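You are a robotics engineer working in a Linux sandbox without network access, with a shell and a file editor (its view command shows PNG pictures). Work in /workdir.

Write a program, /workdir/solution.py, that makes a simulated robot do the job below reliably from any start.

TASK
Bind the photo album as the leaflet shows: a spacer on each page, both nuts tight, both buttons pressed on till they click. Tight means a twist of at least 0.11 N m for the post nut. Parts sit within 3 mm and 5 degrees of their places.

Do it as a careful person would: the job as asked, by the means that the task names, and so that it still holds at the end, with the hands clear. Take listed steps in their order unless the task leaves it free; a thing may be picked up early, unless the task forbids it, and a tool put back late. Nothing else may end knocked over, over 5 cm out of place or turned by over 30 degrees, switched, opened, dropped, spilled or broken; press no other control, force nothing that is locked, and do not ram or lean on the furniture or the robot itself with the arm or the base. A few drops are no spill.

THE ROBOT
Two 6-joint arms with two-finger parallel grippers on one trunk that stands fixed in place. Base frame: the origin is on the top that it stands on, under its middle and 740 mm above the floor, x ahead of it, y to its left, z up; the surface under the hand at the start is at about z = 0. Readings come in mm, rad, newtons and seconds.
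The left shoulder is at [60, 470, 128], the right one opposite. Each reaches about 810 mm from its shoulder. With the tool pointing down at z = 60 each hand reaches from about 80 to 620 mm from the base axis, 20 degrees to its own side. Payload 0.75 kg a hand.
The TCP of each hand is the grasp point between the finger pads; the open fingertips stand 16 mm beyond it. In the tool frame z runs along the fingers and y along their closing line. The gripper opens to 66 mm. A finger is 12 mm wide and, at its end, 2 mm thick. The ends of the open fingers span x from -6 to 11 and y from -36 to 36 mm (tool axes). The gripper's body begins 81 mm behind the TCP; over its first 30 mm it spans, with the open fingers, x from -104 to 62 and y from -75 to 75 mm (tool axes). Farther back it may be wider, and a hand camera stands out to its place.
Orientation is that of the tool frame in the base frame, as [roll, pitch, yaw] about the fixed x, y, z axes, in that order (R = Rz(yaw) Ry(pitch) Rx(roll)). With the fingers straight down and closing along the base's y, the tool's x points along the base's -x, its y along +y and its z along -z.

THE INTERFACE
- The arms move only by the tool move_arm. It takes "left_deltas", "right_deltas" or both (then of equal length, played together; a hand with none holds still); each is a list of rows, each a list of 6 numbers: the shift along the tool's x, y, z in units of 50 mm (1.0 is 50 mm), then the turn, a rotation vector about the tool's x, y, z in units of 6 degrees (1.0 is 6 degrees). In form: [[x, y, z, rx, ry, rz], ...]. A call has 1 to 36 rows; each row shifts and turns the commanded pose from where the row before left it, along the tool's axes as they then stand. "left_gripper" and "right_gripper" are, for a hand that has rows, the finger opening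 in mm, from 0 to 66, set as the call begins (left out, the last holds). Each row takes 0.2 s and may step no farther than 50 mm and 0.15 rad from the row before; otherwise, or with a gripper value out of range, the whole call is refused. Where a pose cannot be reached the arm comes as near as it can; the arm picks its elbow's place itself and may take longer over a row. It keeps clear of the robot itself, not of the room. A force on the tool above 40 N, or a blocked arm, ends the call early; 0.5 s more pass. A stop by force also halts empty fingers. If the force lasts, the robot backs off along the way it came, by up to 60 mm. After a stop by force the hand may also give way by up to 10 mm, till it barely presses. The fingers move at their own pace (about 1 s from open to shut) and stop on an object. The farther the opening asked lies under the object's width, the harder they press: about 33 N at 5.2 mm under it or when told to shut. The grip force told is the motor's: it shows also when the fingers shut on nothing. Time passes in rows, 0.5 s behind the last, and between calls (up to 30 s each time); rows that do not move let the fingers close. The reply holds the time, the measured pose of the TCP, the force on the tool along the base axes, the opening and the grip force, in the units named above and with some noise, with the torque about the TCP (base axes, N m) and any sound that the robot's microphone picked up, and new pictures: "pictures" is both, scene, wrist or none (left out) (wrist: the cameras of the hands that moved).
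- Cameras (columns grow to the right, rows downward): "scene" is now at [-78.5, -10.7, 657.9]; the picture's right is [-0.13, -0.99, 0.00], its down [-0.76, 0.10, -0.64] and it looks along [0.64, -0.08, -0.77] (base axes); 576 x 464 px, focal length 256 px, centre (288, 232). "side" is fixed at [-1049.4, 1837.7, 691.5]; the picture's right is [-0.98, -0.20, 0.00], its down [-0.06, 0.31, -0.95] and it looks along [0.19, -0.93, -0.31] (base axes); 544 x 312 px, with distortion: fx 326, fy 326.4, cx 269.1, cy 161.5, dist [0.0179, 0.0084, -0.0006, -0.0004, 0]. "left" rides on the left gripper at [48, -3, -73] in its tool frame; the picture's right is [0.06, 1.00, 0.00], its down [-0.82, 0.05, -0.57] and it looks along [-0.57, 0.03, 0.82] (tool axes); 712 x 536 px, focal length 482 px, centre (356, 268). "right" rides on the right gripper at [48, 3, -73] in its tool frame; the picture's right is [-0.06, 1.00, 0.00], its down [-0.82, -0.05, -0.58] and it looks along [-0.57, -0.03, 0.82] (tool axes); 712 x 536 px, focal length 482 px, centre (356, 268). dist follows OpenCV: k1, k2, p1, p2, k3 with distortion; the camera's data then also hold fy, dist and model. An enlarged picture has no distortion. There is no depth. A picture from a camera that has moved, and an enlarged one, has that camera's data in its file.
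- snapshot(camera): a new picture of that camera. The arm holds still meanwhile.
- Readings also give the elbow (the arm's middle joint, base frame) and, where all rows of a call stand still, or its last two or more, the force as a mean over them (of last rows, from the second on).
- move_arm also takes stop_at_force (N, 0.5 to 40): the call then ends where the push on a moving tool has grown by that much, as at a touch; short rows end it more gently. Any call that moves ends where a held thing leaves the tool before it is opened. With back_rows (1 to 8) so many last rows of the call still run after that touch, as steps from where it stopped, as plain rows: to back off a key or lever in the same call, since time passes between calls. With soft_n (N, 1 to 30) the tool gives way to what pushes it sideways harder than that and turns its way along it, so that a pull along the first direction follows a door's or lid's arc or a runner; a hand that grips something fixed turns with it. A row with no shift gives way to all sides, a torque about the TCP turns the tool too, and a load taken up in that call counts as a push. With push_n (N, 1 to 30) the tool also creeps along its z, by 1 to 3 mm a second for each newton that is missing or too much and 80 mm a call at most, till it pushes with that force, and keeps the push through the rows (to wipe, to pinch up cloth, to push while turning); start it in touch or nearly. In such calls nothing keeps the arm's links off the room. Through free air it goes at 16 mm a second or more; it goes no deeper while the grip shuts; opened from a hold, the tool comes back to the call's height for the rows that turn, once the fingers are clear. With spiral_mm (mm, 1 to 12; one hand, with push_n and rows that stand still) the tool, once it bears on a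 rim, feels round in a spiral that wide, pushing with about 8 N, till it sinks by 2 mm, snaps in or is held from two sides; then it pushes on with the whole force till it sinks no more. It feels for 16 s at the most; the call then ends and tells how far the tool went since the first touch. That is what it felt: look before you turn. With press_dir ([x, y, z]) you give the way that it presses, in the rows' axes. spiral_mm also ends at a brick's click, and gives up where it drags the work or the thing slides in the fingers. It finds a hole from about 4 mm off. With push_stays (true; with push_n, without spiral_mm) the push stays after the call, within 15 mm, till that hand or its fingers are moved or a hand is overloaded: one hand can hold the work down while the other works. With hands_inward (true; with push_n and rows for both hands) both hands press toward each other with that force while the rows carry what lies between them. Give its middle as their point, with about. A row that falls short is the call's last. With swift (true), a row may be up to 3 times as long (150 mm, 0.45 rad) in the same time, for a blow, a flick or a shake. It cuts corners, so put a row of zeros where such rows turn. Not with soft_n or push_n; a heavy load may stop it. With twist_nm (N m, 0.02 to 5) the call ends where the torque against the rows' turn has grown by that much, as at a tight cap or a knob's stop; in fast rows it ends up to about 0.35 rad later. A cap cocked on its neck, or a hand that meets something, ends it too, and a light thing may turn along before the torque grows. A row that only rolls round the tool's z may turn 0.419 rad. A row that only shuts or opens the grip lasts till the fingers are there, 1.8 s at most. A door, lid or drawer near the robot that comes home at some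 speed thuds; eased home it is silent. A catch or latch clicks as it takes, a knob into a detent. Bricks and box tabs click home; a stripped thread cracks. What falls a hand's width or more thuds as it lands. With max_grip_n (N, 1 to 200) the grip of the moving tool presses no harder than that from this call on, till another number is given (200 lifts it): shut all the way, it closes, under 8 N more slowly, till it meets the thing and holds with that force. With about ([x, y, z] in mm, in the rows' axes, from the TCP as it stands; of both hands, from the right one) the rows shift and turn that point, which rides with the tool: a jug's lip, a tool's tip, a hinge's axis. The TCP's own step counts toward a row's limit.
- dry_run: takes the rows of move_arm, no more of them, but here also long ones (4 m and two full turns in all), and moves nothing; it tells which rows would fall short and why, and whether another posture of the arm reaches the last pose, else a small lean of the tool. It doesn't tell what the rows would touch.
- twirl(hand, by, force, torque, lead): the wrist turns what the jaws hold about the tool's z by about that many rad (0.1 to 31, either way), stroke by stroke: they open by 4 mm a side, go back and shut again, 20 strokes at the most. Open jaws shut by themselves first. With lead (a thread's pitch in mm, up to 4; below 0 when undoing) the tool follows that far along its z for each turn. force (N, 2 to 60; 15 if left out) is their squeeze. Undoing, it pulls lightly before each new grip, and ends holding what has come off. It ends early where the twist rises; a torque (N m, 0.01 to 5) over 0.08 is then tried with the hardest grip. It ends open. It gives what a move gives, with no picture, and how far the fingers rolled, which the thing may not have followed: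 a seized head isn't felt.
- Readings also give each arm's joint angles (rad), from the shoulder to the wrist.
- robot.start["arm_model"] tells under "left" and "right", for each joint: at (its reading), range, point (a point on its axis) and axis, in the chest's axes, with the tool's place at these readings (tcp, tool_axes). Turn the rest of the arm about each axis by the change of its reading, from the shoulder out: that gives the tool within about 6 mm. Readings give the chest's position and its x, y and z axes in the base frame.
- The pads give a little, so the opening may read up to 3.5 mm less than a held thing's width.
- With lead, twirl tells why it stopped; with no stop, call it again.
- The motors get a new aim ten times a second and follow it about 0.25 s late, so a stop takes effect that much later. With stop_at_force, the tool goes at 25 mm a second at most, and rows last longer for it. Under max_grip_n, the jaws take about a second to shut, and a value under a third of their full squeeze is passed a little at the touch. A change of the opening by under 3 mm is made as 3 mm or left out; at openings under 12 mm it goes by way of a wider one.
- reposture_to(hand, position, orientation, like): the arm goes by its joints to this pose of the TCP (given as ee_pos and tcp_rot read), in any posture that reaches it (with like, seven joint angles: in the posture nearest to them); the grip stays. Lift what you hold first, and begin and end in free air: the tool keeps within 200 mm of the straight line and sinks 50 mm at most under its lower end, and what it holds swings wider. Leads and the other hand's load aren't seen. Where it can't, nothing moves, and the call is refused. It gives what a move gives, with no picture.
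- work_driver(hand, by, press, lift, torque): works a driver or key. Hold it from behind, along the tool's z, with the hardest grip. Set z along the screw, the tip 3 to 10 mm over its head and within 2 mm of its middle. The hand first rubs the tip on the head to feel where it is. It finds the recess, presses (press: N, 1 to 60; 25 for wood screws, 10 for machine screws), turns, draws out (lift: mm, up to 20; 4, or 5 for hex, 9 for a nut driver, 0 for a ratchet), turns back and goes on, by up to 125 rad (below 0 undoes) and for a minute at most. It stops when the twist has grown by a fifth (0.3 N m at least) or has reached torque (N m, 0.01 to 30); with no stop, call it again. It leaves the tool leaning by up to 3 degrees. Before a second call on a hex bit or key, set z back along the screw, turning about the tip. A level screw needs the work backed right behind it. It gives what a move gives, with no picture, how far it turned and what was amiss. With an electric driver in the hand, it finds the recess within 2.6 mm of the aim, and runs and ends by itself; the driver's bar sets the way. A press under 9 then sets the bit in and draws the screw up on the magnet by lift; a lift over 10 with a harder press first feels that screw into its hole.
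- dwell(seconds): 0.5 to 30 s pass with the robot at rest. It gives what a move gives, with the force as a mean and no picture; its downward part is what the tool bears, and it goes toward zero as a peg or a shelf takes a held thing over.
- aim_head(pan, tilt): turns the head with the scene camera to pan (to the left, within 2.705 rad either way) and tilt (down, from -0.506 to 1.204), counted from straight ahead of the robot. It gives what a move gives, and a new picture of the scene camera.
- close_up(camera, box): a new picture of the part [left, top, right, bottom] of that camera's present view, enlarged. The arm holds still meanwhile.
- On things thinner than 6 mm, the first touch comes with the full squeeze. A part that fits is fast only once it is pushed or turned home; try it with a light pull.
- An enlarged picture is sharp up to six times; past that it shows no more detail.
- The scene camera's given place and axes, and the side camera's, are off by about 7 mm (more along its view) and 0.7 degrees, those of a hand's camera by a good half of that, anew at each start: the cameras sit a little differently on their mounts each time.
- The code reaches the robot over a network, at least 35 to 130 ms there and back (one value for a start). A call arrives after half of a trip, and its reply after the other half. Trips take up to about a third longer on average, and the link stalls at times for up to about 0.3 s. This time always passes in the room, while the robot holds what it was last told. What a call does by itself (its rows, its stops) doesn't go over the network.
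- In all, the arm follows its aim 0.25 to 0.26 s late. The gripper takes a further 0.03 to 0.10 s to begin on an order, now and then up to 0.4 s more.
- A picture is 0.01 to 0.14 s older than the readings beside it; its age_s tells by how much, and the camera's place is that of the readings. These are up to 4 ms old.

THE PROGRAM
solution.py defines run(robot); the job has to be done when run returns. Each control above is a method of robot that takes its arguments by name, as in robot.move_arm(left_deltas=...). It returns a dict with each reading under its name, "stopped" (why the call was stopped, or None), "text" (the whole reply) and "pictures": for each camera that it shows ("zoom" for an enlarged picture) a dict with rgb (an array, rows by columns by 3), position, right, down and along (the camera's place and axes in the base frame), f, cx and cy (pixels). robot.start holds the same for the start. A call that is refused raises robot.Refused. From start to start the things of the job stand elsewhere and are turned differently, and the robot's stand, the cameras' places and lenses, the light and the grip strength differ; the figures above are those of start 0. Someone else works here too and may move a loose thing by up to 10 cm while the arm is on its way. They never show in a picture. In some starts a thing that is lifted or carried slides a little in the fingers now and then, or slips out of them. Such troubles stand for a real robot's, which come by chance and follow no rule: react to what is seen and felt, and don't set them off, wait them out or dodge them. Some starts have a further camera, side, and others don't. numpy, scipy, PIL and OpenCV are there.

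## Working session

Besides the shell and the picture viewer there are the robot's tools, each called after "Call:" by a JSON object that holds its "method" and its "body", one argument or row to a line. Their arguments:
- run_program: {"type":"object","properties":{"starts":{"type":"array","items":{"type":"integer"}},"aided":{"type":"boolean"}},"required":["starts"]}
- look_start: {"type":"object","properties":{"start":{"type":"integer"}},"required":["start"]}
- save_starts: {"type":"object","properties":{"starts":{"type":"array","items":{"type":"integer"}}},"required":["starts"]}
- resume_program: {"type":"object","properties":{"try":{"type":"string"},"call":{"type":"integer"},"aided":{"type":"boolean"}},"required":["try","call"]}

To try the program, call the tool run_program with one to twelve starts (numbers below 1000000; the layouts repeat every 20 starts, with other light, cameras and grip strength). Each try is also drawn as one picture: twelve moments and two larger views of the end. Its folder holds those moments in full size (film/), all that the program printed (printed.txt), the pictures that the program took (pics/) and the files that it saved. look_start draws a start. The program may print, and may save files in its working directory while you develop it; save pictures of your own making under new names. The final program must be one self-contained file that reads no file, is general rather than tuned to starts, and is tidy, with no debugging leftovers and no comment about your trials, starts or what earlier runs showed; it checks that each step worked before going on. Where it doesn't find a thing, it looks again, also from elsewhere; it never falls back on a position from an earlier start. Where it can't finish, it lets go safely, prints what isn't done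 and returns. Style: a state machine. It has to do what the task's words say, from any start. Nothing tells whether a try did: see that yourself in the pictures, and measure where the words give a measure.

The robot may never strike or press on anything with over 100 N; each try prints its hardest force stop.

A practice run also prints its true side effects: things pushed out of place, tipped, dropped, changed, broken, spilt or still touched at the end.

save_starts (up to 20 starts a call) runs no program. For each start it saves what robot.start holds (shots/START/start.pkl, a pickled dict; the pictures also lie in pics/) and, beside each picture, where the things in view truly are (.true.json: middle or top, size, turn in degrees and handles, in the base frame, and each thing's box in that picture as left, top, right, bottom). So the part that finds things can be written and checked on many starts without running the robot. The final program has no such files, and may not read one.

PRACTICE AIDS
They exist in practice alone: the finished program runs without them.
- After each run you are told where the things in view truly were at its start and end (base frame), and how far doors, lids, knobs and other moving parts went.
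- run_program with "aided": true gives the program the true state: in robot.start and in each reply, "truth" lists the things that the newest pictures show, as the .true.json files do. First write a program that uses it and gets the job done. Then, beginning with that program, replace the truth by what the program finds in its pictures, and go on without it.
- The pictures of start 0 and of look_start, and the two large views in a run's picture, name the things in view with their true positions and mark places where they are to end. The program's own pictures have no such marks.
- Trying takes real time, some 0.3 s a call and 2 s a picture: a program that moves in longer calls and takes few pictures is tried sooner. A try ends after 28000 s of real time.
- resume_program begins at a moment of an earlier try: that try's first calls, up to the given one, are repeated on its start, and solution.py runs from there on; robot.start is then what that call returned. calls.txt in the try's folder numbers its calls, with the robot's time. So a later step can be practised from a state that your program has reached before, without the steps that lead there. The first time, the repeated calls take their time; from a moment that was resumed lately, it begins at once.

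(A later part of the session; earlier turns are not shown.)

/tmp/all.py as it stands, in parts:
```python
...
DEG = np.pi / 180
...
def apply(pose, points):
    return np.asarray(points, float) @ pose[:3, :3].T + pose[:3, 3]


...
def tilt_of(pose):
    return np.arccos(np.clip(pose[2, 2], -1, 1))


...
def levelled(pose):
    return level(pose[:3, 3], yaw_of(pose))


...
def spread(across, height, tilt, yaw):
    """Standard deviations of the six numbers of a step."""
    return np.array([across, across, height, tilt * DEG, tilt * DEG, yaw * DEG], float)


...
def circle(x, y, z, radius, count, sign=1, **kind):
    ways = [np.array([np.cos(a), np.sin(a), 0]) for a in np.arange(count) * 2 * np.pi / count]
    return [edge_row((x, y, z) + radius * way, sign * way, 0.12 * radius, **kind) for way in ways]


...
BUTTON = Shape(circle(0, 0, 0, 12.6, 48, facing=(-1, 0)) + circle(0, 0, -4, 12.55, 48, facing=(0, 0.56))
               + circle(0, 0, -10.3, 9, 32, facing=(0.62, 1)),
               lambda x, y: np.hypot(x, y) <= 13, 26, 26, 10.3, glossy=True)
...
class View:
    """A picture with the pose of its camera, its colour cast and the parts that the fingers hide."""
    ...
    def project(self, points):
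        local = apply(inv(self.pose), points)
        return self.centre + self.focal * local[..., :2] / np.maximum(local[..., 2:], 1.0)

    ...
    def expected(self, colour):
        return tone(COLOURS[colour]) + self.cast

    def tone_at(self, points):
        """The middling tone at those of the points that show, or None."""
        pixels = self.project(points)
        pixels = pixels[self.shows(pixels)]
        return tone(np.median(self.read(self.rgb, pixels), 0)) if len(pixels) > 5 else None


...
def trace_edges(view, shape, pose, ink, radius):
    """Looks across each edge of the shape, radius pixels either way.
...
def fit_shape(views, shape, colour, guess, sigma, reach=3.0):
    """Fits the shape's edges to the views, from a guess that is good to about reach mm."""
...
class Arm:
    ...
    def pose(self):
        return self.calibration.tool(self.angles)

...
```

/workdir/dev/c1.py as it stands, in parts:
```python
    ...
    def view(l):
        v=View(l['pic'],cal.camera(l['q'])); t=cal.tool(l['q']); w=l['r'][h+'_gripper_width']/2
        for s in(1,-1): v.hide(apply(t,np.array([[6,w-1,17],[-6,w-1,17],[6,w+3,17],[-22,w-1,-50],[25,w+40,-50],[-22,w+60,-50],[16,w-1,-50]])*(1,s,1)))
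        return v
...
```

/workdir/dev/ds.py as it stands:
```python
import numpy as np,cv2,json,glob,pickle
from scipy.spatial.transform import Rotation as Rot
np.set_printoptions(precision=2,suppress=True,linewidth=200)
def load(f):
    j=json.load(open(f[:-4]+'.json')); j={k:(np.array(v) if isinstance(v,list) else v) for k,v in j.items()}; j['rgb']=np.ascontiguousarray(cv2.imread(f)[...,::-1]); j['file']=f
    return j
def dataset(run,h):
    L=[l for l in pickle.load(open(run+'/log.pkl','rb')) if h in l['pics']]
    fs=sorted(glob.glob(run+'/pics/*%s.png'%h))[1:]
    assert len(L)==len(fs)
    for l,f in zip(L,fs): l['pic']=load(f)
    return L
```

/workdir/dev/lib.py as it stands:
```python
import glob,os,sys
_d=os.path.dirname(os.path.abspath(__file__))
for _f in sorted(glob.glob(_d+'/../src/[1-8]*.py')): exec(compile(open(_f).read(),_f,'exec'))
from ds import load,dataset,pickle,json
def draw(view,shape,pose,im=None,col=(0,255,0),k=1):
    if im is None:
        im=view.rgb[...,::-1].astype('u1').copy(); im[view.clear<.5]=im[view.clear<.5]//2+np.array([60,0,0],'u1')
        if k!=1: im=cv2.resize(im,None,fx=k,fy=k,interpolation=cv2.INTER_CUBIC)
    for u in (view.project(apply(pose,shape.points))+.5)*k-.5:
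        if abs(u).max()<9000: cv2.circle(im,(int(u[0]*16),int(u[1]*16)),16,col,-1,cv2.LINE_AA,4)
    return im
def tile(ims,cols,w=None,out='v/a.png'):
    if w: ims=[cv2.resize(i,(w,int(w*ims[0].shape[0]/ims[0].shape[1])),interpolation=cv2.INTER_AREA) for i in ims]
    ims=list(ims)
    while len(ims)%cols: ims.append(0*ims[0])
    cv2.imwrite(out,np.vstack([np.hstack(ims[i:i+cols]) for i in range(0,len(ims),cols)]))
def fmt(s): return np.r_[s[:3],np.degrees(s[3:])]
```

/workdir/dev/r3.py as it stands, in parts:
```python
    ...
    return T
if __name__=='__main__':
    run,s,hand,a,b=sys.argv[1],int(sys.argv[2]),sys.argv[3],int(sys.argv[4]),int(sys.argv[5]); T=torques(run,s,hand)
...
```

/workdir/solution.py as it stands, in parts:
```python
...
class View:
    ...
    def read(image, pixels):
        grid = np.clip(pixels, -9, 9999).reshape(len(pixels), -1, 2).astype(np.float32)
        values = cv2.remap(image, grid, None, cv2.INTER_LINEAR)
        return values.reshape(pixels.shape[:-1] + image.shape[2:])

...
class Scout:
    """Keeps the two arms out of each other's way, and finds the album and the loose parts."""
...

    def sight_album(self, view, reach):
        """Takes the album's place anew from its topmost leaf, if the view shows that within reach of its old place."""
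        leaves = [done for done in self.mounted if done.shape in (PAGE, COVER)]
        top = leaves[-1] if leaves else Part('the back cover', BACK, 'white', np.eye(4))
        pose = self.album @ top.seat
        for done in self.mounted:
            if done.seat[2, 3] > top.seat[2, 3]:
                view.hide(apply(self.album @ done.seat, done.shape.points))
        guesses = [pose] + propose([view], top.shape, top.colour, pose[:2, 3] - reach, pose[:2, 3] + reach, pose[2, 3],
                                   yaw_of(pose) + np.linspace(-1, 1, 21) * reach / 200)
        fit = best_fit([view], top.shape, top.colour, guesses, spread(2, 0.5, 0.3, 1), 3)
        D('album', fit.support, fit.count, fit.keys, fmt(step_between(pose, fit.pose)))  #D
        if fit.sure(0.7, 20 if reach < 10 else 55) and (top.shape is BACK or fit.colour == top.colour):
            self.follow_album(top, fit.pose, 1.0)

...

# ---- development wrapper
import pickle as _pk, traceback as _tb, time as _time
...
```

```bash
cd /workdir; python3 - <<'E'
import pickle,re
C=pickle.load(open('runs/024_start6/calls.pkl','rb'))
for i in list(range(483,504))+list(range(515,536)):
    n,k,r=C[i]; print(i+1,n,re.sub(r'\s+',' ',r['text'])[:210])
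E
grep -h -A2 "rise from.* 1[5-8]\.[0-9]\] " runs/024_start{0,1,3}/dbg.txt | grep -A1 "rise from" | grep -v "^--" | cut -c1-130 | head -24
```

```text
484 dry_run left hand would fall short: row 7, 8, 9, 10, 11, 12 (row 7: the arm would meet the robot's body; short by 4.0 mm and 0.0 rad; no clear posture reaches the last pose from here)
485 dry_run left hand would fall short: row 7, 8, 9, 10, 11, 12 (row 7: the arm would meet the robot's body; short by 4.0 mm and 0.0 rad; no clear posture reaches the last pose from here)
486 dry_run left hand would fall short: row 7, 8, 9, 10, 11, 12 (row 7: the arm would meet the robot's body; short by 4.0 mm and 0.0 rad; no clear posture reaches the last pose from here)
487 dry_run left hand would fall short: row 7, 8, 9, 10, 11, 12 (row 7: the arm would meet the robot's body; short by 4.0 mm and 0.0 rad; no clear posture reaches the last pose from here)
488 dry_run left hand would fall short: row 8, 9, 10, 11, 12 (row 8: the arm would meet the robot's body; short by 20.0 mm and 0.0 rad; no clear posture reaches the last pose from here)
489 dry_run left hand would fall short: row 8, 9, 10, 11, 12 (row 8: the arm would meet the robot's body; short by 20.0 mm and 0.0 rad; no clear posture reaches the last pose from here)
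490 dry_run left hand would fall short: row 8, 9, 10, 11, 12 (row 8: the arm would meet the robot's body; short by 20.0 mm and 0.0 rad; no clear posture reaches the last pose from here)
491 dry_run left hand would fall short: row 9, 10, 11, 12 (row 9: the arm would meet the robot's body; short by 14.0 mm and 0.0 rad; no clear posture reaches the last pose from here; it does with the tool turned by [0.157,
492 dry_run left hand would fall short: row 8, 9, 10, 11, 12 (row 8: the arm would meet the robot's body; short by 20.0 mm and 0.0 rad; no clear posture reaches the last pose from here)
493 dry_run left hand would fall short: row 8, 9, 10, 11, 12 (row 8: the arm would meet the robot's body; short by 18.0 mm and 0.0 rad; no clear posture reaches the last pose from here)
494 dry_run left hand would fall short: row 11, 12 (row 11: the arm would meet the robot's body; short by 10.0 mm and 0.0 rad; no clear posture reaches the last pose from here; it does with the tool turned by [0.035, 0.262
495 dry_run left hand would fall short: row 8, 9, 10, 11, 12 (row 8: the arm would meet the robot's body; short by 18.0 mm and 0.0 rad; no clear posture reaches the last pose from here)
496 dry_run left hand would fall short: row 11, 12 (row 11: the arm would meet the robot's body; short by 17.0 mm and 0.0 rad; no clear posture reaches the last pose from here; it does with the tool turned by [0.122, 0.227
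497 dry_run left hand would fall short: row 8, 9, 10, 11, 12 (row 8: the arm would meet the robot's body; short by 18.0 mm and 0.0 rad; no clear posture reaches the last pose from here)
498 dry_run left hand would fall short: row 8, 9, 10, 11, 12 (row 8: the arm would meet the robot's body; short by 19.0 mm and 0.0 rad; no clear posture reaches the last pose from here)
499 dry_run left hand would fall short: row 8, 9, 10, 11, 12 (row 8: the arm would meet the robot's body; short by 5.0 mm and 0.0 rad; no clear posture reaches the last pose from here; it does with the tool turned by [0.36
500 dry_run left hand would fall short: row 8, 9, 10, 11, 12 (row 8: the arm would meet the robot's body; short by 16.0 mm and 0.0 rad; no clear posture reaches the last pose from here)
501 dry_run left hand would fall short: row 9, 10, 11, 12 (row 9: the arm would meet the robot's body; short by 9.0 mm and 0.0 rad; no clear posture reaches the last pose from here; it does with the tool turned by [0.07, 0
502 dry_run left hand would fall short: row 9, 10, 11, 12 (row 9: the arm would meet the robot's body; short by 9.0 mm and 0.0 rad; no clear posture reaches the last pose from here; it does with the tool turned by [0.297, 
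503 dry_run left hand would fall short: row 8, 9, 10, 11, 12 (row 8: the arm would meet the robot's body; short by 17.0 mm and 0.0 rad; no clear posture reaches the last pose from here; it does with the tool turned by [0.1
504 dry_run every row is in reach
516 dry_run left hand would fall short: row 7, 8, 9, 10, 11, 12 (row 7: the arm would meet the robot's body; short by 4.0 mm and 0.0 rad; no clear posture reaches the last pose from here)
517 dry_run left hand would fall short: row 7, 8, 9, 10, 11, 12 (row 7: the arm would meet the robot's body; short by 4.0 mm and 0.0 rad; no clear posture reaches the last pose from here)
518 dry_run left hand would fall short: row 7, 8, 9, 10, 11, 12 (row 7: the arm would meet the robot's body; short by 4.0 mm and 0.0 rad; no clear posture reaches the last pose from here)
519 dry_run left hand would fall short: row 7, 8, 9, 10, 11, 12 (row 7: the arm would meet the robot's body; short by 4.0 mm and 0.0 rad; no clear posture reaches the last pose from here)
520 dry_run left hand would fall short: row 8, 9, 10, 11, 12 (row 8: the arm would meet the robot's body; short by 20.0 mm and 0.0 rad; no clear posture reaches the last pose from here)
521 dry_run left hand would fall short: row 7, 8, 9, 10, 11, 12 (row 7: the arm would meet the robot's body; short by 4.0 mm and 0.0 rad; no clear posture reaches the last pose from here)
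522 dry_run left hand would fall short: row 7, 8, 9, 10, 11, 12 (row 7: the arm would meet the robot's body; short by 4.0 mm and 0.0 rad; no clear posture reaches the last pose from here)
523 dry_run left hand would fall short: row 9, 10, 11, 12 (row 9: the arm would meet the robot's body; short by 13.0 mm and 0.0 rad; no clear posture reaches the last pose from here; it does with the tool turned by [0.157,
524 dry_run left hand would fall short: row 8, 9, 10, 11, 12 (row 8: the arm would meet the robot's body; short by 20.0 mm and 0.0 rad; no clear posture reaches the last pose from here)
525 dry_run left hand would fall short: row 8, 9, 10, 11, 12 (row 8: the arm would meet the robot's body; short by 19.0 mm and 0.0 rad; no clear posture reaches the last pose from here)
526 dry_run left hand would fall short: row 12 (row 12: the arm would meet the robot's body; short by 6.0 mm and 0.0 rad; no clear posture reaches the last pose from here; it does with the tool turned by [0.035, 0.262, -0.
527 dry_run left hand would fall short: row 8, 9, 10, 11, 12 (row 8: the arm would meet the robot's body; short by 18.0 mm and 0.0 rad; no clear posture reaches the last pose from here)
528 dry_run left hand would fall short: row 8, 9, 10, 11, 12 (row 8: the arm would meet the robot's body; short by 18.0 mm and 0.0 rad; no clear posture reaches the last pose from here)
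529 dry_run left hand would fall short: row 10, 11, 12 (row 10: the arm would meet the robot's body; short by 4.0 mm and 0.0 rad; no clear posture reaches the last pose from here; it does with the tool turned by [0.122, 0.
530 dry_run left hand would fall short: row 8, 9, 10, 11, 12 (row 8: the arm would meet the robot's body; short by 19.0 mm and 0.0 rad; no clear posture reaches the last pose from here)
531 dry_run left hand would fall short: row 8, 9, 10, 11, 12 (row 8: the arm would meet the robot's body; short by 4.0 mm and 0.0 rad; no clear posture reaches the last pose from here; it does with the tool turned by [0.36
532 dry_run left hand would fall short: row 8, 9, 10, 11, 12 (row 8: the arm would meet the robot's body; short by 16.0 mm and 0.0 rad; no clear posture reaches the last pose from here)
533 dry_run left hand would fall short: row 9, 10, 11, 12 (row 9: the arm would meet the robot's body; short by 9.0 mm and 0.0 rad; no clear posture reaches the last pose from here; it does with the tool turned by [0.07, 0
534 dry_run left hand would fall short: row 9, 10, 11, 12 (row 9: the arm would meet the robot's body; short by 9.0 mm and 0.0 rad; no clear posture reaches the last pose from here; it does with the tool turned by [0.297, 
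535 dry_run left hand would fall short: row 8, 9, 10, 11, 12 (row 8: the arm would meet the robot's body; short by 17.0 mm and 0.0 rad; no clear posture reaches the last pose from here; it does with the tool turned by [0.0
536 dry_run every row is in reach
[643]     rise from [ 309.28 -476.06   24.63] 49.63 [-0.8  1.1 15.1] [ -9.72 -11.44 -17.05   2.86  -2.48   0.03]
[644]     rise [ 315.27 -477.02   57.98] [ 0.2  0.2 -3.8]
[725]     rise from [370.29  27.85  68.78] 88.78 [-2.2  1.8 15.4] [ -9.44  -7.35 -44.89   4.26  -3.45  -0.34]
[726]     rise [373.89  22.39 103.77] [-0.4  1.  -4.6]
[766]     rise from [369.65 -87.87  70.88] 90.88 [-0.4 -1.1 15.9] [ -7.59  11.34 -41.67  -4.41  -3.29  -0.1 ]
[767]     rise [374.28 -83.09 105.1 ] [ 0.4 -0.2 -4.3]
[722]     rise from [318.06  92.22  69.44] 89.44 [ 0.4  0.7 16.3] [ -7.7  -12.25 -40.53   4.61  -3.08   0.06]
[723]     rise [319.86  87.36 104.16] [-0.4 -0.9 -3.2]
[655]     rise from [370.16  18.21  69.31] 89.31 [-0.1  0.  18.5] [ -6.22 -10.66 -47.32   4.93  -3.3    0.1 ]
[656]     rise [374.03  11.8  102.8 ] [ 0.1 -0.9 -2.8]
[737]     rise from [368.25 -96.06  72.12] 92.12 [ 2.  -0.8 15.9] [-10.53   8.87 -42.    -4.23  -3.6    0.31]
[738]     rise [368.3  -90.06 105.35] [-0.9  0.5 -3.2]
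```

```bash
cd /workdir; grep -A400 -m1 "LOCATE the red button" runs/024_start0/dbg.txt | grep "examine\|grasp\|down \|SETBACK\|last look\|shut\|set \|==" | sed 's/grasp \[\(.*\)\] \([0-9]* \[\)/grasp \1 \2/' | cut -c1-190 | head -64
```

```text
[606] == LOCATE the red button clock 1028.5
[609] examine the red button [ 307.  -478.    12.3] -> 0.93 130 1.0 red [ 307.1  -478.54   11.66] 4.46 -0.0
[609] == PICK the red button clock 1042.3
[610] grasp 0.24 0.25 0.25 0.25 0.25 0.25 0.23 0.21 0.19 0.19 0.19 0.21 0.22 0.24 0.24 0.26 0.26 0.26 0.24 0.58 0.59 0.59 0.76 0.77 0.77 0.97 0.98 0.98 9 [178.02   0.  ]
[612] last look 0.88 42 [0.44 0.21 0.3  1.19 0.7  0.02]
[617] down [ 0.25 -0.02  2.78] [-3.7 -0.7 16. ]
[617] SETBACK the fingers do not come down beside it
[617] == RECOVER the red button clock 1049.8
[618] == LOCATE the red button clock 1052.4
[622] examine the red button [ 307.54 -478.32   11.66] -> 0.92 128 1.0 red [ 307.46 -478.63   11.57] 4.65 0.21
[622] == PICK the red button clock 1061.4
[623] grasp 0.24 0.24 0.24 0.24 0.23 0.23 0.21 0.5  0.49 0.49 0.49 0.5  0.22 0.23 0.24 0.24 0.25 0.25 0.24 0.58 0.59 0.59 0.76 0.77 0.77 0.97 0.98 0.98 6 [126.43   0.  ]
[625] last look 0.96 46 [-0.04 -0.24  0.    1.24 -0.72  0.  ]
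[630] down [0.79 0.66 2.97] [ 0.7  0.8 10.2]
[630] SETBACK the fingers do not come down beside it
[630] == RECOVER the red button clock 1070.4
[631] == LOCATE the red button clock 1073.0
[635] examine the red button [ 307.42 -478.87   11.57] -> 0.91 127 1.0 red [ 307.51 -478.69   11.48] 4.5 0.05
[635] == PICK the red button clock 1082.8
[636] grasp 0.24 0.24 0.25 0.25 0.53 0.54 0.52 0.81 0.79 0.49 0.49 0.5  0.22 0.23 0.24 0.25 0.25 0.25 0.24 0.58 0.59 0.59 0.76 0.77 0.77 0.97 0.98 0.98 12 [229.55   0.  ]
[638] last look 0.88 42 [-0.28  0.18  0.86  0.99 -0.46  0.  ]
[643] down [0.28 0.42 2.68] [-0.8  1.1 15.1]
[643] SETBACK the fingers do not come down beside it
[643] == RECOVER the red button clock 1091.6
[644] == LOCATE the red button clock 1094.2
[648] examine the red button [ 307.23 -478.51   11.48] -> 0.96 136 1.0 red [ 307.34 -478.56   11.58] 4.3 -0.77
[648] == PICK the red button clock 1104.1
[649] grasp 0.24 0.24 0.24 0.24 0.53 0.53 0.52 0.8  0.79 0.49 0.79 0.8  0.52 0.53 0.54 0.24 0.25 0.25 0.24 0.58 0.59 0.59 0.76 0.77 0.77 0.97 0.98 0.98 3 [74.88  0.  ]
[651] last look 0.92 44 [ 0.4  -0.58 -0.01  1.26 -0.42 -0.  ]
[656] down [ 0.34 -0.02  2.64] [-2.  -0.2 13.8]
[656] SETBACK the fingers do not come down beside it
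[656] == RECOVER the red button clock 1115.6
[657] == LOCATE the red button clock 1118.3
[661] examine the red button [ 307.74 -479.15   11.58] -> 0.96 130 1.0 red [ 307.28 -478.75   11.68] 5.38 0.51
[661] == PICK the red button clock 1129.4
[662] grasp 0.24 0.54 0.54 0.54 0.83 0.83 0.52 0.81 0.79 0.49 0.79 0.8  0.52 0.53 0.54 0.24 0.25 0.25 0.24 0.58 0.59 0.59 0.76 0.77 0.77 0.97 0.98 0.98 18 [332.67   0.  ]
[664] last look 0.85 41 [ 0.02 -0.25  0.67  1.12 -0.56 -0.  ]
[669] down [-0.15  0.79  2.84] [-4.6  0.6 19.9]
[669] SETBACK the fingers do not come down beside it
[669] == RECOVER the red button clock 1142.5
[670] == LOCATE the red button clock 1145.1
[674] examine the red button [ 307.3  -479.     11.68] -> 0.94 131 1.0 red [ 307.44 -478.63   11.66] 4.88 -0.08
[674] == PICK the red button clock 1157.6
[675] grasp 0.24 0.53 0.51 0.49 0.77 0.78 0.49 0.8  0.8  0.49 0.79 0.8  0.49 0.49 0.49 0.19 0.5  0.53 0.54 0.58 0.59 0.59 0.77 0.77 0.77 0.97 0.98 0.98 15 [281.13   0.  ]
[677] last look 0.6 29 [ 0.06  0.43 -0.78  1.08 -0.35 -0.03]
[682] down [-0.42 -0.35  1.09] [ 0.5 -0.9  2.9]
[683] shut 24.6 21.3 [-1.1  -0.23 -0.31]
[685] == SET_DOWN the red button clock 1172.7
[694] set [ 0.27 -0.9   0.68] [-1.  -4.2  8.7]
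[695] == LOCATE the red button clock 1188.1
[701] examine the red button [168.07 -25.    10.3 ] -> 0.98 131 1.0 red [168.73 -25.54   9.06] 6.91 0.13
[701] == PICK the red button clock 1201.7
[702] grasp 0.11 0.1  0.08 0.07 0.07 0.07 0.08 0.08 0.07 0.06 0.07 0.07 0.06 0.06 0.06 0.08 0.1  0.11 0.12 0.46 0.46 0.47 0.64 0.64 0.65 0.85 0.85 0.86 13 [171.16   0.  ]
[704] last look 0.94 45 [ 0.31  0.96  0.23 -0.09 -1.38 -0.  ]
[709] down [-1.17  2.17 -1.16] [-0.4  2.9  2. ]
[710] shut 24.6 21.8 [-0.4   1.95 -1.39]
[712] == THREAD the red button clock 1216.0
[724] == PRESS the red button clock 1233.4
[726] == CHECK the red button clock 1238.1
[727] == LOCATE the yellow button clock 1241.9
[732] examine the yellow button [ 176.  -207.    12.3] -> 0.86 118 1.0 yellow [ 176.06 -208.91   10.07] 14.74 -3.22
[732] == PICK the yellow button clock 1259.5
[733] grasp 0.06 0.44 0.83 0.01 0.39 0.79 3 [226.58  14.74]
[735] last look 0.65 31 [-0.45  0.62 -0.03 -0.83  1.76 -0.02]
```

```bash
cd /workdir; cat > dev/b5.py <<'E'
import pickle,re,sys,glob,numpy as np
for d in sorted(glob.glob('runs/%s_start*'%sys.argv[1])):
    C=pickle.load(open(d+'/calls.pkl','rb')); out=[]
    for l in open(d+'/dbg.txt'):
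        m=re.match(r'\[(\d+)\] examine the (\w+) (nut|button) .*-> (\S+) (\d+) \S+ \S+ \[(.*)\] (\S+) (\S+)',l)
        if not m: continue
        p=np.array(m[6].split(),float); T=[t for t in (C[int(m[1])-1][2].get('truth') or []) if m[3] in t['name']]
        T=[t for t in T if np.hypot(*(np.array(t['centre'][:2])-p[:2]))<28]
        s='%s%s %s/%s z%.0f t%.0f|%s'%(m[2][0],m[3][0],m[4],m[5],p[2],float(m[7]),T[0]['tilt'] if T else '-')
        if not out or s[:2]!=out[-1][:2] or abs(p[0]-last[0])>3: out.append(s)
        last=p
    print(d[-7:],' ; '.join(out))
E
python3 dev/b5.py 024
```

```text
_start0 ln 0.88/166 z22 t1|0 ; rn 0.99/187 z13 t1|0 ; rn 0.97/180 z13 t0|0 ; rb 0.93/130 z12 t4|5 ; rb 0.98/131 z9 t7|0 ; yb 0.86/118 z10 t15|0
_start1 ln 0.94/176 z22 t0|0 ; ln 0.0/0 z0 t0|- ; ln 0.98/182 z22 t1|0 ; rn 0.93/174 z14 t1|0 ; rn 0.9/169 z13 t1|0 ; rb 0.86/116 z18 t12|0 ; rb 0.9/126 z11 t14|0 ; yb 0.88/123 z9 t6|0
start11 ln 0.95/179 z22 t1|0 ; rn 0.92/171 z14 t1|0 ; rn 0.93/173 z14 t1|0 ; rb 0.83/112 z14 t50|56 ; rb 0.9/123 z9 t13|0 ; yb 0.91/124 z10 t15|0
start13 ln 0.95/179 z21 t1|0 ; rn 0.97/173 z14 t15|14 ; rn 1.0/186 z13 t2|0 ; rb 0.92/128 z12 t3|0 ; rb 0.95/125 z9 t14|0
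start14 ln 0.94/175 z21 t1|0 ; rn 0.93/174 z14 t0|0 ; rn 0.92/172 z14 t1|0 ; rb 0.95/132 z19 t3|- ; rb 0.93/123 z10 t10|0 ; yb 0.89/120 z11 t8|0
start16 ln 0.98/180 z21 t1|0 ; rn 0.93/169 z13 t1|0 ; rn 0.89/166 z13 t1|0 ; rb 0.96/136 z18 t4|0 ; rb 0.92/121 z9 t10|0
start17 ln 0.97/182 z14 t15|15 ; rn 0.93/173 z13 t0|0 ; rn 0.91/167 z14 t0|0 ; rn 0.93/169 z13 t0|0 ; rb 0.98/135 z14 t27|29 ; rb 0.92/122 z10 t11|0 ; yb 0.88/121 z10 t14|0
start19 ln 0.8/145 z21 t2|0 ; rn 0.84/157 z13 t1|0 ; rn 0.91/170 z14 t0|0 ; rb 0.95/132 z18 t6|0 ; rb 0.91/128 z9 t10|0 ; yb 0.94/126 z10 t8|0
_start3 ln 0.82/154 z21 t1|0 ; rn 0.79/146 z14 t1|0 ; rn 0.0/0 z0 t0|- ; rn 0.84/154 z15 t1|0 ; rn 0.95/175 z14 t1|0 ; rb 1.0/139 z15 t30|30 ; rb 0.89/123 z10 t13|0 ; yb 0.88/122 z11 t7|0 ; yb 0.94/131 z11 t9|0
_start5 ln 0.8/144 z22 t2|0 ; rn 0.85/158 z14 t2|0 ; rn 0.94/171 z12 t1|0 ; rb 0.86/119 z18 t4|0 ; rb 0.88/120 z10 t14|0 ; yb 0.79/110 z15 t11|0
_start6 ln 0.96/180 z21 t0|0 ; rn 0.99/184 z13 t2|0
_start8 ln 0.8/148 z22 t1|0 ; rn 0.9/166 z15 t47|47 ; rn 0.88/161 z13 t1|0 ; rb 0.98/135 z13 t35|35 ; rb 0.9/131 z9 t12|0 ; yb 0.94/118 z9 t9|0
```

```bash
cd /workdir; cat > dev/b6.py <<'E'
import pickle,re,sys,glob,numpy as np
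for d in sorted(glob.glob('runs/%s_start*'%sys.argv[1])):
    C=pickle.load(open(d+'/calls.pkl','rb')); on=False; out=[]
    for l in open(d+'/dbg.txt'):
        if '==' in l:
            on='THREAD' in l and 'button' in l
            if on: out.append('\n   '+l.split()[4])
        m=re.match(r'\[(\d+)\] +(held|holes|STALL|album) ?(.*)',l)
        if on and m:
            r=C[int(m[1])-1][2]; T=[t for t in (r.get('truth') or []) if 'button' in t['name'] and t['centre'][2]>58]
            T.sort(key=lambda t:-t['centre'][2])
            if m[2]=='held': out.append('h%s/%s t%s'%(*m[3].split()[:2],T[0]['tilt'] if T else '-'))
            elif m[2]=='album': out.append('A%s/%s'%tuple(m[3].split()[:2]))
            else: out.append(m[2]+re.sub(r' +',' ',m[3].split(']')[0]))
    print(d[-7:],' '.join(out))
E
python3 dev/b6.py 024
```

```text
_start0 
   red h0.81/26 t1 A0.94/50 h0.97/29 t1 h0.97/29 t1 h0.97/28 t- holes[-0.97 0.47 -2.13 
   yellow h0.82/27 t15 A0.96/65 h0.83/29 t15 h1.0/31 t15 holes[-1.37 0.13 1.38 STALL h0.9/28 t14 h1.0/32 t- holes[ 1.74 0.41 -5.76
_start1 
   red h0.88/29 t14 A0.98/65 h0.91/31 t14 h0.91/31 t13 h1.0/32 t13 holes[-2.46 -0.8 2.49 STALL h0.97/30 t13 h1.0/32 t- holes[ 0.36 -0.03 -3.87 
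   yellow h1.0/30 t0 A0.97/61 h1.0/30 t1 h1.0/29 t- holes[-0.2 -0.12 -2.29
start11 
   red h0.85/28 t15 A1.0/61 h1.0/32 t13 h1.0/32 t- holes[ 0.75 0.44 -3.7  
   yellow h0.82/27 t15 A0.93/57 h0.94/29 t15 h0.84/31 t15 h0.84/31 t15 h0.94/29 t15 holes[-5.41 -1.18 -1.22 STALL h0.94/29 t15 h1.0/34 t- holes[ 2.57 0.03 -5.9 
start13 
   red h0.76/26 t15 A1.0/63 h0.89/31 t14 h0.93/28 t15 holes[-2.5 0.14 0.51 STALL h0.85/29 t14 h0.89/31 t14 h0.93/28 t14 holes[-1.48 -0.58 1.81 STALL h1.0/30 t14 h1.0/30 t- holes[ 0.79 0.28 -4.31
start14 
   red h0.62/20 t10 A0.98/64 h1.0/33 t9 h1.0/33 t9 holes[-0.64 -0.79 -3.24 
   yellow h0.97/30 t1 A0.94/60 h1.0/29 t0 h1.0/29 t- holes[-0.47 -0.59 -2.24
start16 
   red h0.81/26 t10 A0.99/66 h1.0/34 t10 h1.0/34 t10 holes[ 0.95 0.84 -4.58
start17 
   red h0.8/24 t12 A0.98/62 h1.0/31 t11 h1.0/31 t10 holes[ 1.27 1.09 -4.13 
   yellow h0.85/28 t15 A0.94/66 h0.83/29 t14 h0.83/29 t14 h1.0/30 t15 holes[-2.91 0.06 1.84 STALL h0.97/30 t14 h1.0/30 t- holes[-0.23 -0.33 -3.66
start19 
   red h0.81/30 t11 A0.92/54 h1.0/33 t10 h1.0/33 t10 h1.0/33 t10 holes[-0.23 0.3 -2.95 
   yellow h0.97/31 t0 A0.95/59 h0.97/29 t0 h1.0/30 t- holes[-0.18 -0.18 -2.67
_start3 
   red h0.9/27 t13 A0.97/62 h0.94/31 t13 h0.97/31 t13 holes[-0.11 -0.36 -3.1  
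   yellow h0.9/27 t11 A0.94/61 h0.97/28 t10 h0.97/34 t7 holes[ 6.41 -0.19 -2.03 STALL h0.97/34 t6 h0.97/34 t7 holes[ 0.13 -0.02 -3.6 
_start5 
   red h0.84/27 t15 A0.98/60 h0.89/31 t14 h0.89/31 t14 h1.0/30 t14 holes[-2.53 0.75 2.42 STALL h0.83/25 t14 h1.0/30 t14 holes[ 1.19 0.27 -3.54 
   yellow h0.84/26 t10 A0.94/62 h0.97/28 t12 h1.0/29 t- holes[ 0.48 0.26 -4.15
_start6 
_start8 
   red h0.81/26 t13 A0.97/60 h1.0/31 t12 h1.0/31 t13 holes[ 1.75 0.09 -3.68 
   yellow h0.71/25 t10 A0.96/64 h0.59/19 t10 h0.81/25 t10 h0.71/22 t- holes[ 1.44 -0.84 -5.46
```

```bash
cd /workdir; cat dev/replay.py; ls runs/024_start0/pics | grep -c png; python3 - <<'E'
import pickle
C=pickle.load(open('/workdir/runs/024_start0/calls.pkl','rb'))
print([i+1 for i,(n,k,r) in enumerate(C) if 'pictures' in k or n in('snapshot','aim_head')])
E
ls runs/024_start0/pics | grep png | cut -d_ -f1 | tr '\n' ' '
```

```text
from lib import *
def replay(run):
    """yields (call number, hand, arm, picture) with the calibration that the run ended with"""
    st=int(run.split('start')[1]); d='runs/'+run
    calls=pickle.load(open(d+'/calls.pkl','rb')); cal=pickle.load(open(d+'/cal.pkl','rb'))
    class R: pass
    R.start=pickle.load(open('shots/%d/start.pkl'%st,'rb'))
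    arms={h:Arm(R,h) for h in('left','right')}
    fs={h:sorted(glob.glob(d+'/pics/*%s.png'%h),key=lambda f:int(f.split('/')[-1].split('_')[0]))[1:] for h in arms}
    for h,a in arms.items(): a.calibration.numbers=cal[h][0]
    for i,(n,k,r) in enumerate(calls,1):
        for h,a in arms.items():
            if (h+'_deltas' in k and k.get('pictures') in('wrist','both')) or (n=='snapshot' and k.get('camera')==h):
                r=dict(r); r['pictures']={h:load(fs[h].pop(0))}; a.take(r); yield i,h,a,r['pictures'][h]
172
[3, 4, 5, 6, 7, 8, 9, 10, 11, 12, 14, 15, 16, 17, 18, 19, 20, 21, 22, 23, 24, 25, 26, 27, 28, 29, 30, 31, 32, 33, 35, 36, 37, 38, 39, 40, 41, 42, 43, 44, 45, 46, 47, 58, 59, 68, 76, 77, 78, 89, 95, 99, 111, 113, 114, 125, 132, 134, 140, 147, 149, 150, 161, 167, 174, 176, 177, 188, 194, 198, 199, 200, 211, 212, 220, 226, 228, 229, 240, 241, 249, 256, 258, 259, 270, 277, 284, 285, 286, 297, 305, 311, 312, 313, 323, 329, 332, 334, 335, 346, 352, 355, 357, 358, 359, 362, 372, 374, 382, 465, 466, 467, 468, 471, 481, 492, 493, 494, 497, 507, 509, 515, 606, 607, 608, 609, 612, 620, 621, 622, 625, 633, 634, 635, 638, 646, 647, 648, 651, 659, 660, 661, 664, 672, 673, 674, 677, 686, 698, 699, 700, 701, 704, 714, 716, 717, 724, 727, 730, 731, 732, 735, 745, 747, 753, 756, 765, 768]
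000 000 000 000 003 004 005 007 008 010 011 013 015 017 020 021 023 024 026 027 029 030 032 033 035 036 037 039 040 041 043 044 045 047 049 051 052 053 055 056 057 059 060 061 063 064 066 078 079 089 098 099 101 113 119 124 137 140 141 153 160 163 169 176 179 181 192 199 206 209 210 222 228 232 233 235 246 247 256 262 265 266 277 278 287 294 296 298 309 316 324 325 326 338 346 352 353 354 365 371 374 377 378 389 395 398 401 402 403 406 416 418 427 513 515 516 517 520 530 541 543 544 547 557 559 565 659 660 661 663 666 674 675 676 679 687 688 689 692 701 702 703 706 714 715 716 719 727 728 730 733 742 754 755 756 757 760 771 773 774 781 784 787 788 789 792 802 805 811 814 823 826 
```

```bash
cd /workdir; export OMP_NUM_THREADS=1; cat > dev/rerun.py <<'E'
# replays a run offline; collects the arguments of chosen functions.  usage: rerun.py RUN START -> /tmp/rr/RUN_START.pkl
import sys,os,glob,pickle,types,copy,numpy as np
sys.path.insert(0,'/workdir/dev'); from ds import load
def rerun(run,s,patch):
    d='/workdir/runs/%s_start%d'%(run,s); C=pickle.load(open(d+'/calls.pkl','rb'))
    src=open(d+'/solution.py').read().split('# ---- development wrapper')[0]
    m=types.ModuleType('m'); sys.modules['m']=m; m.D=lambda *a:None; m.fmt=lambda s:s; exec(compile(src,'sol','exec'),m.__dict__)
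    fs={h:sorted(glob.glob(d+'/pics/*_%s.png'%h),key=lambda f:int(f.split('/')[-1].split('_')[0]))[1:] for h in('left','right','scene')}
    class End(BaseException): pass
    class Robot:
        class Refused(Exception): pass
        start=pickle.load(open('/workdir/shots/%d/start.pkl'%s,'rb')); i=0; last=None
        def __getattr__(z,n):
            def g(**k):
                if z.i>=len(C) or C[z.i][0]!=n or set(C[z.i][1])!=set(k): print('end',s,z.i,len(C)); raise End
                r=dict(C[z.i][2]); z.i+=1; z.last=r
                h='scene' if n=='aim_head' else k['camera'] if n=='snapshot' else [x[:-7] for x in k if x.endswith('_deltas')][0] if 'pictures' in k else None
                if h: r['pictures']={h:load(fs[h].pop(0))}
                return r
            return g
    rb=Robot(); patch(m,rb)
    try: m.run(rb)
    except End: pass
def pack(v): return dict(rgb=v.rgb.astype('u1'),pose=v.pose,cast=v.cast,f=v.focal,centre=v.centre,clear=v.clear>.5)
if __name__=='__main__':
    run=sys.argv[1]; os.makedirs('/tmp/rr',exist_ok=True)
    for s in map(int,sys.argv[2:]):
        out=[]
        def patch(m,rb):
            bf=m.best_fit
            def best_fit(views,shape,colour,guesses,sigma,reach):
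                r=bf(views,shape,colour,guesses,sigma,reach); who=sys._getframe(1).f_code.co_name
                if shape.round or who=='sight_album':
                    me=sys._getframe(1).f_locals['self']
                    out.append(dict(who=who,call=rb.i,shape=[k for k in('NUT','BUTTON','COVER','PAGE','BACK') if getattr(m,k) is shape][0],colour=colour,views=[pack(v) for v in views],pose=r.pose,support=r.support,count=r.count,truth=rb.last.get('truth'),hand=me.arm.hand,tool=me.arm.pose,guess=guesses[0] if guesses else None))
                return r
            m.best_fit=best_fit
            sw=m.Scout.sweep
            def sweep(self,offset=0.): sw(self,offset); out.append(dict(who='sweep',views=[pack(v) for v in self.views],album=self.album,cal=[a.calibration.numbers for a in self.arms]))
            m.Scout.sweep=sweep
        rerun(run,s,patch); pickle.dump(out,open('/tmp/rr/%s_%d.pkl'%(run,s),'wb'))
E
(timeout 560 python3 dev/rerun.py 024 0 1 3 5 6 8 > /tmp/a.log 2>&1 &  timeout 560 python3 dev/rerun.py 024 11 13 14 16 17 19 > /tmp/b.log 2>&1; wait); cat /tmp/a.log /tmp/b.log | cut -c1-150; ls -la /tmp/rr; df -h /tmp | tail -1
```

```text
total 670016
drwxr-xr-x 2 agent agent      4096 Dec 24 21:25 .
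drwxrwxrwt 5 root  root       4096 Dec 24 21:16 ..
-rw-r--r-- 1 agent agent 119184945 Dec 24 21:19 024_0.pkl
-rw-r--r-- 1 agent agent 105434275 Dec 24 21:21 024_1.pkl
-rw-r--r-- 1 agent agent  97797288 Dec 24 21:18 024_11.pkl
-rw-r--r-- 1 agent agent  85567419 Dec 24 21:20 024_13.pkl
-rw-r--r-- 1 agent agent  91678204 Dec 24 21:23 024_14.pkl
-rw-r--r-- 1 agent agent  77918585 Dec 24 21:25 024_16.pkl
-rw-r--r-- 1 agent agent 108488003 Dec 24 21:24 024_3.pkl
/dev/vda        252G  5.5G   76G   7% /
```

```bash
cd /workdir; export OMP_NUM_THREADS=1; (nohup python3 dev/rerun.py 024 6 8 17 5 19 > /tmp/a.log 2>&1 &); cat >> dev/lib.py <<'E'
def unpack(d):
    v=View(dict(rgb=d['rgb'],f=d['f'],cx=d['centre'][0]+.5,cy=d['centre'][1]+.5),d['pose'],d['cast']); v.clear=d['clear'].astype('f4'); return v
def rr(who,shape=None,pat='*'):
    for f in sorted(glob.glob('/tmp/rr/%s.pkl'%pat)):
        for d in pickle.load(open(f,'rb')):
            if d['who']==who and shape in(None,d.get('shape')):
                d['views']=[unpack(v) for v in d['views']]; d['run']=f[8:-4]; yield d
def crop(view,p,k=3,half=75,shape=None,pose=None,colour=None):
    c=view.project(np.array([p]))[0]; x0,y0=int(c[0]-half),int(c[1]-half)
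    im=cv2.warpAffine(view.rgb[...,::-1].astype('u1'),np.array([[k,0,-k*x0+(k-1)/2],[0,k,-k*y0+(k-1)/2]],float),(2*half*k,2*half*k),flags=cv2.INTER_CUBIC)
    if shape is not None:
        ink=view.expected(colour) if shape.glossy else view.tone_at(apply(pose,shape.face))
        rows,px,n,found=trace_edges(view,shape,pose,ink,4)
        for r,u,ok in zip(rows,px,found):
            m=view.project(apply(pose,shape.points[r:r+1]))[0]
            for w,col in ((m,(0,255,0)),)+(((u,(255,80,0)),) if ok else ()):
                w=(w-(x0,y0)+.5)*k-.5; cv2.circle(im,(int(w[0]*16),int(w[1]*16)),22,col,-1,cv2.LINE_AA,4)
    return im
E
cat > dev/b7.py <<'E'
from lib import *
np.set_printoptions(precision=2,suppress=True,linewidth=200)
D=list(rr('examine_round','BUTTON','024_1'))
ims=[]
for d in D[:3]:
    flat=fit_shape(d['views'],BUTTON,d['colour'],levelled(d['pose']),spread(5,5,.01,1),4)
    print(d['run'],d['call'],d['pose'][:3,3],tilt_of(d['pose'])/DEG,d['support'],flat.pose[:3,3],flat.support)
    if len(ims)<6 and d['pose'][2,3]<14: ims+=[crop(v,flat.pose[:3,3],4,58,BUTTON,flat.pose,d['colour']) for v in d['views']]
tile(ims,3)
E
python3 dev/b7.py
```

```text
024_1 658 [ 245.59 -333.26   17.58] 11.594767276730106 0.8592592592592593 [ 245.37 -333.23   17.1 ] 0.7972027972027972
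024_1 685 [154.59 -20.75  10.83] 13.72870139765097 0.9 [154.39 -20.46  10.9 ] 0.8819444444444444
024_1 728 [  58.04 -165.59    9.12] 6.435697367292892 0.8785714285714286 [  57.61 -165.41    8.17] 0.8368794326241135
```

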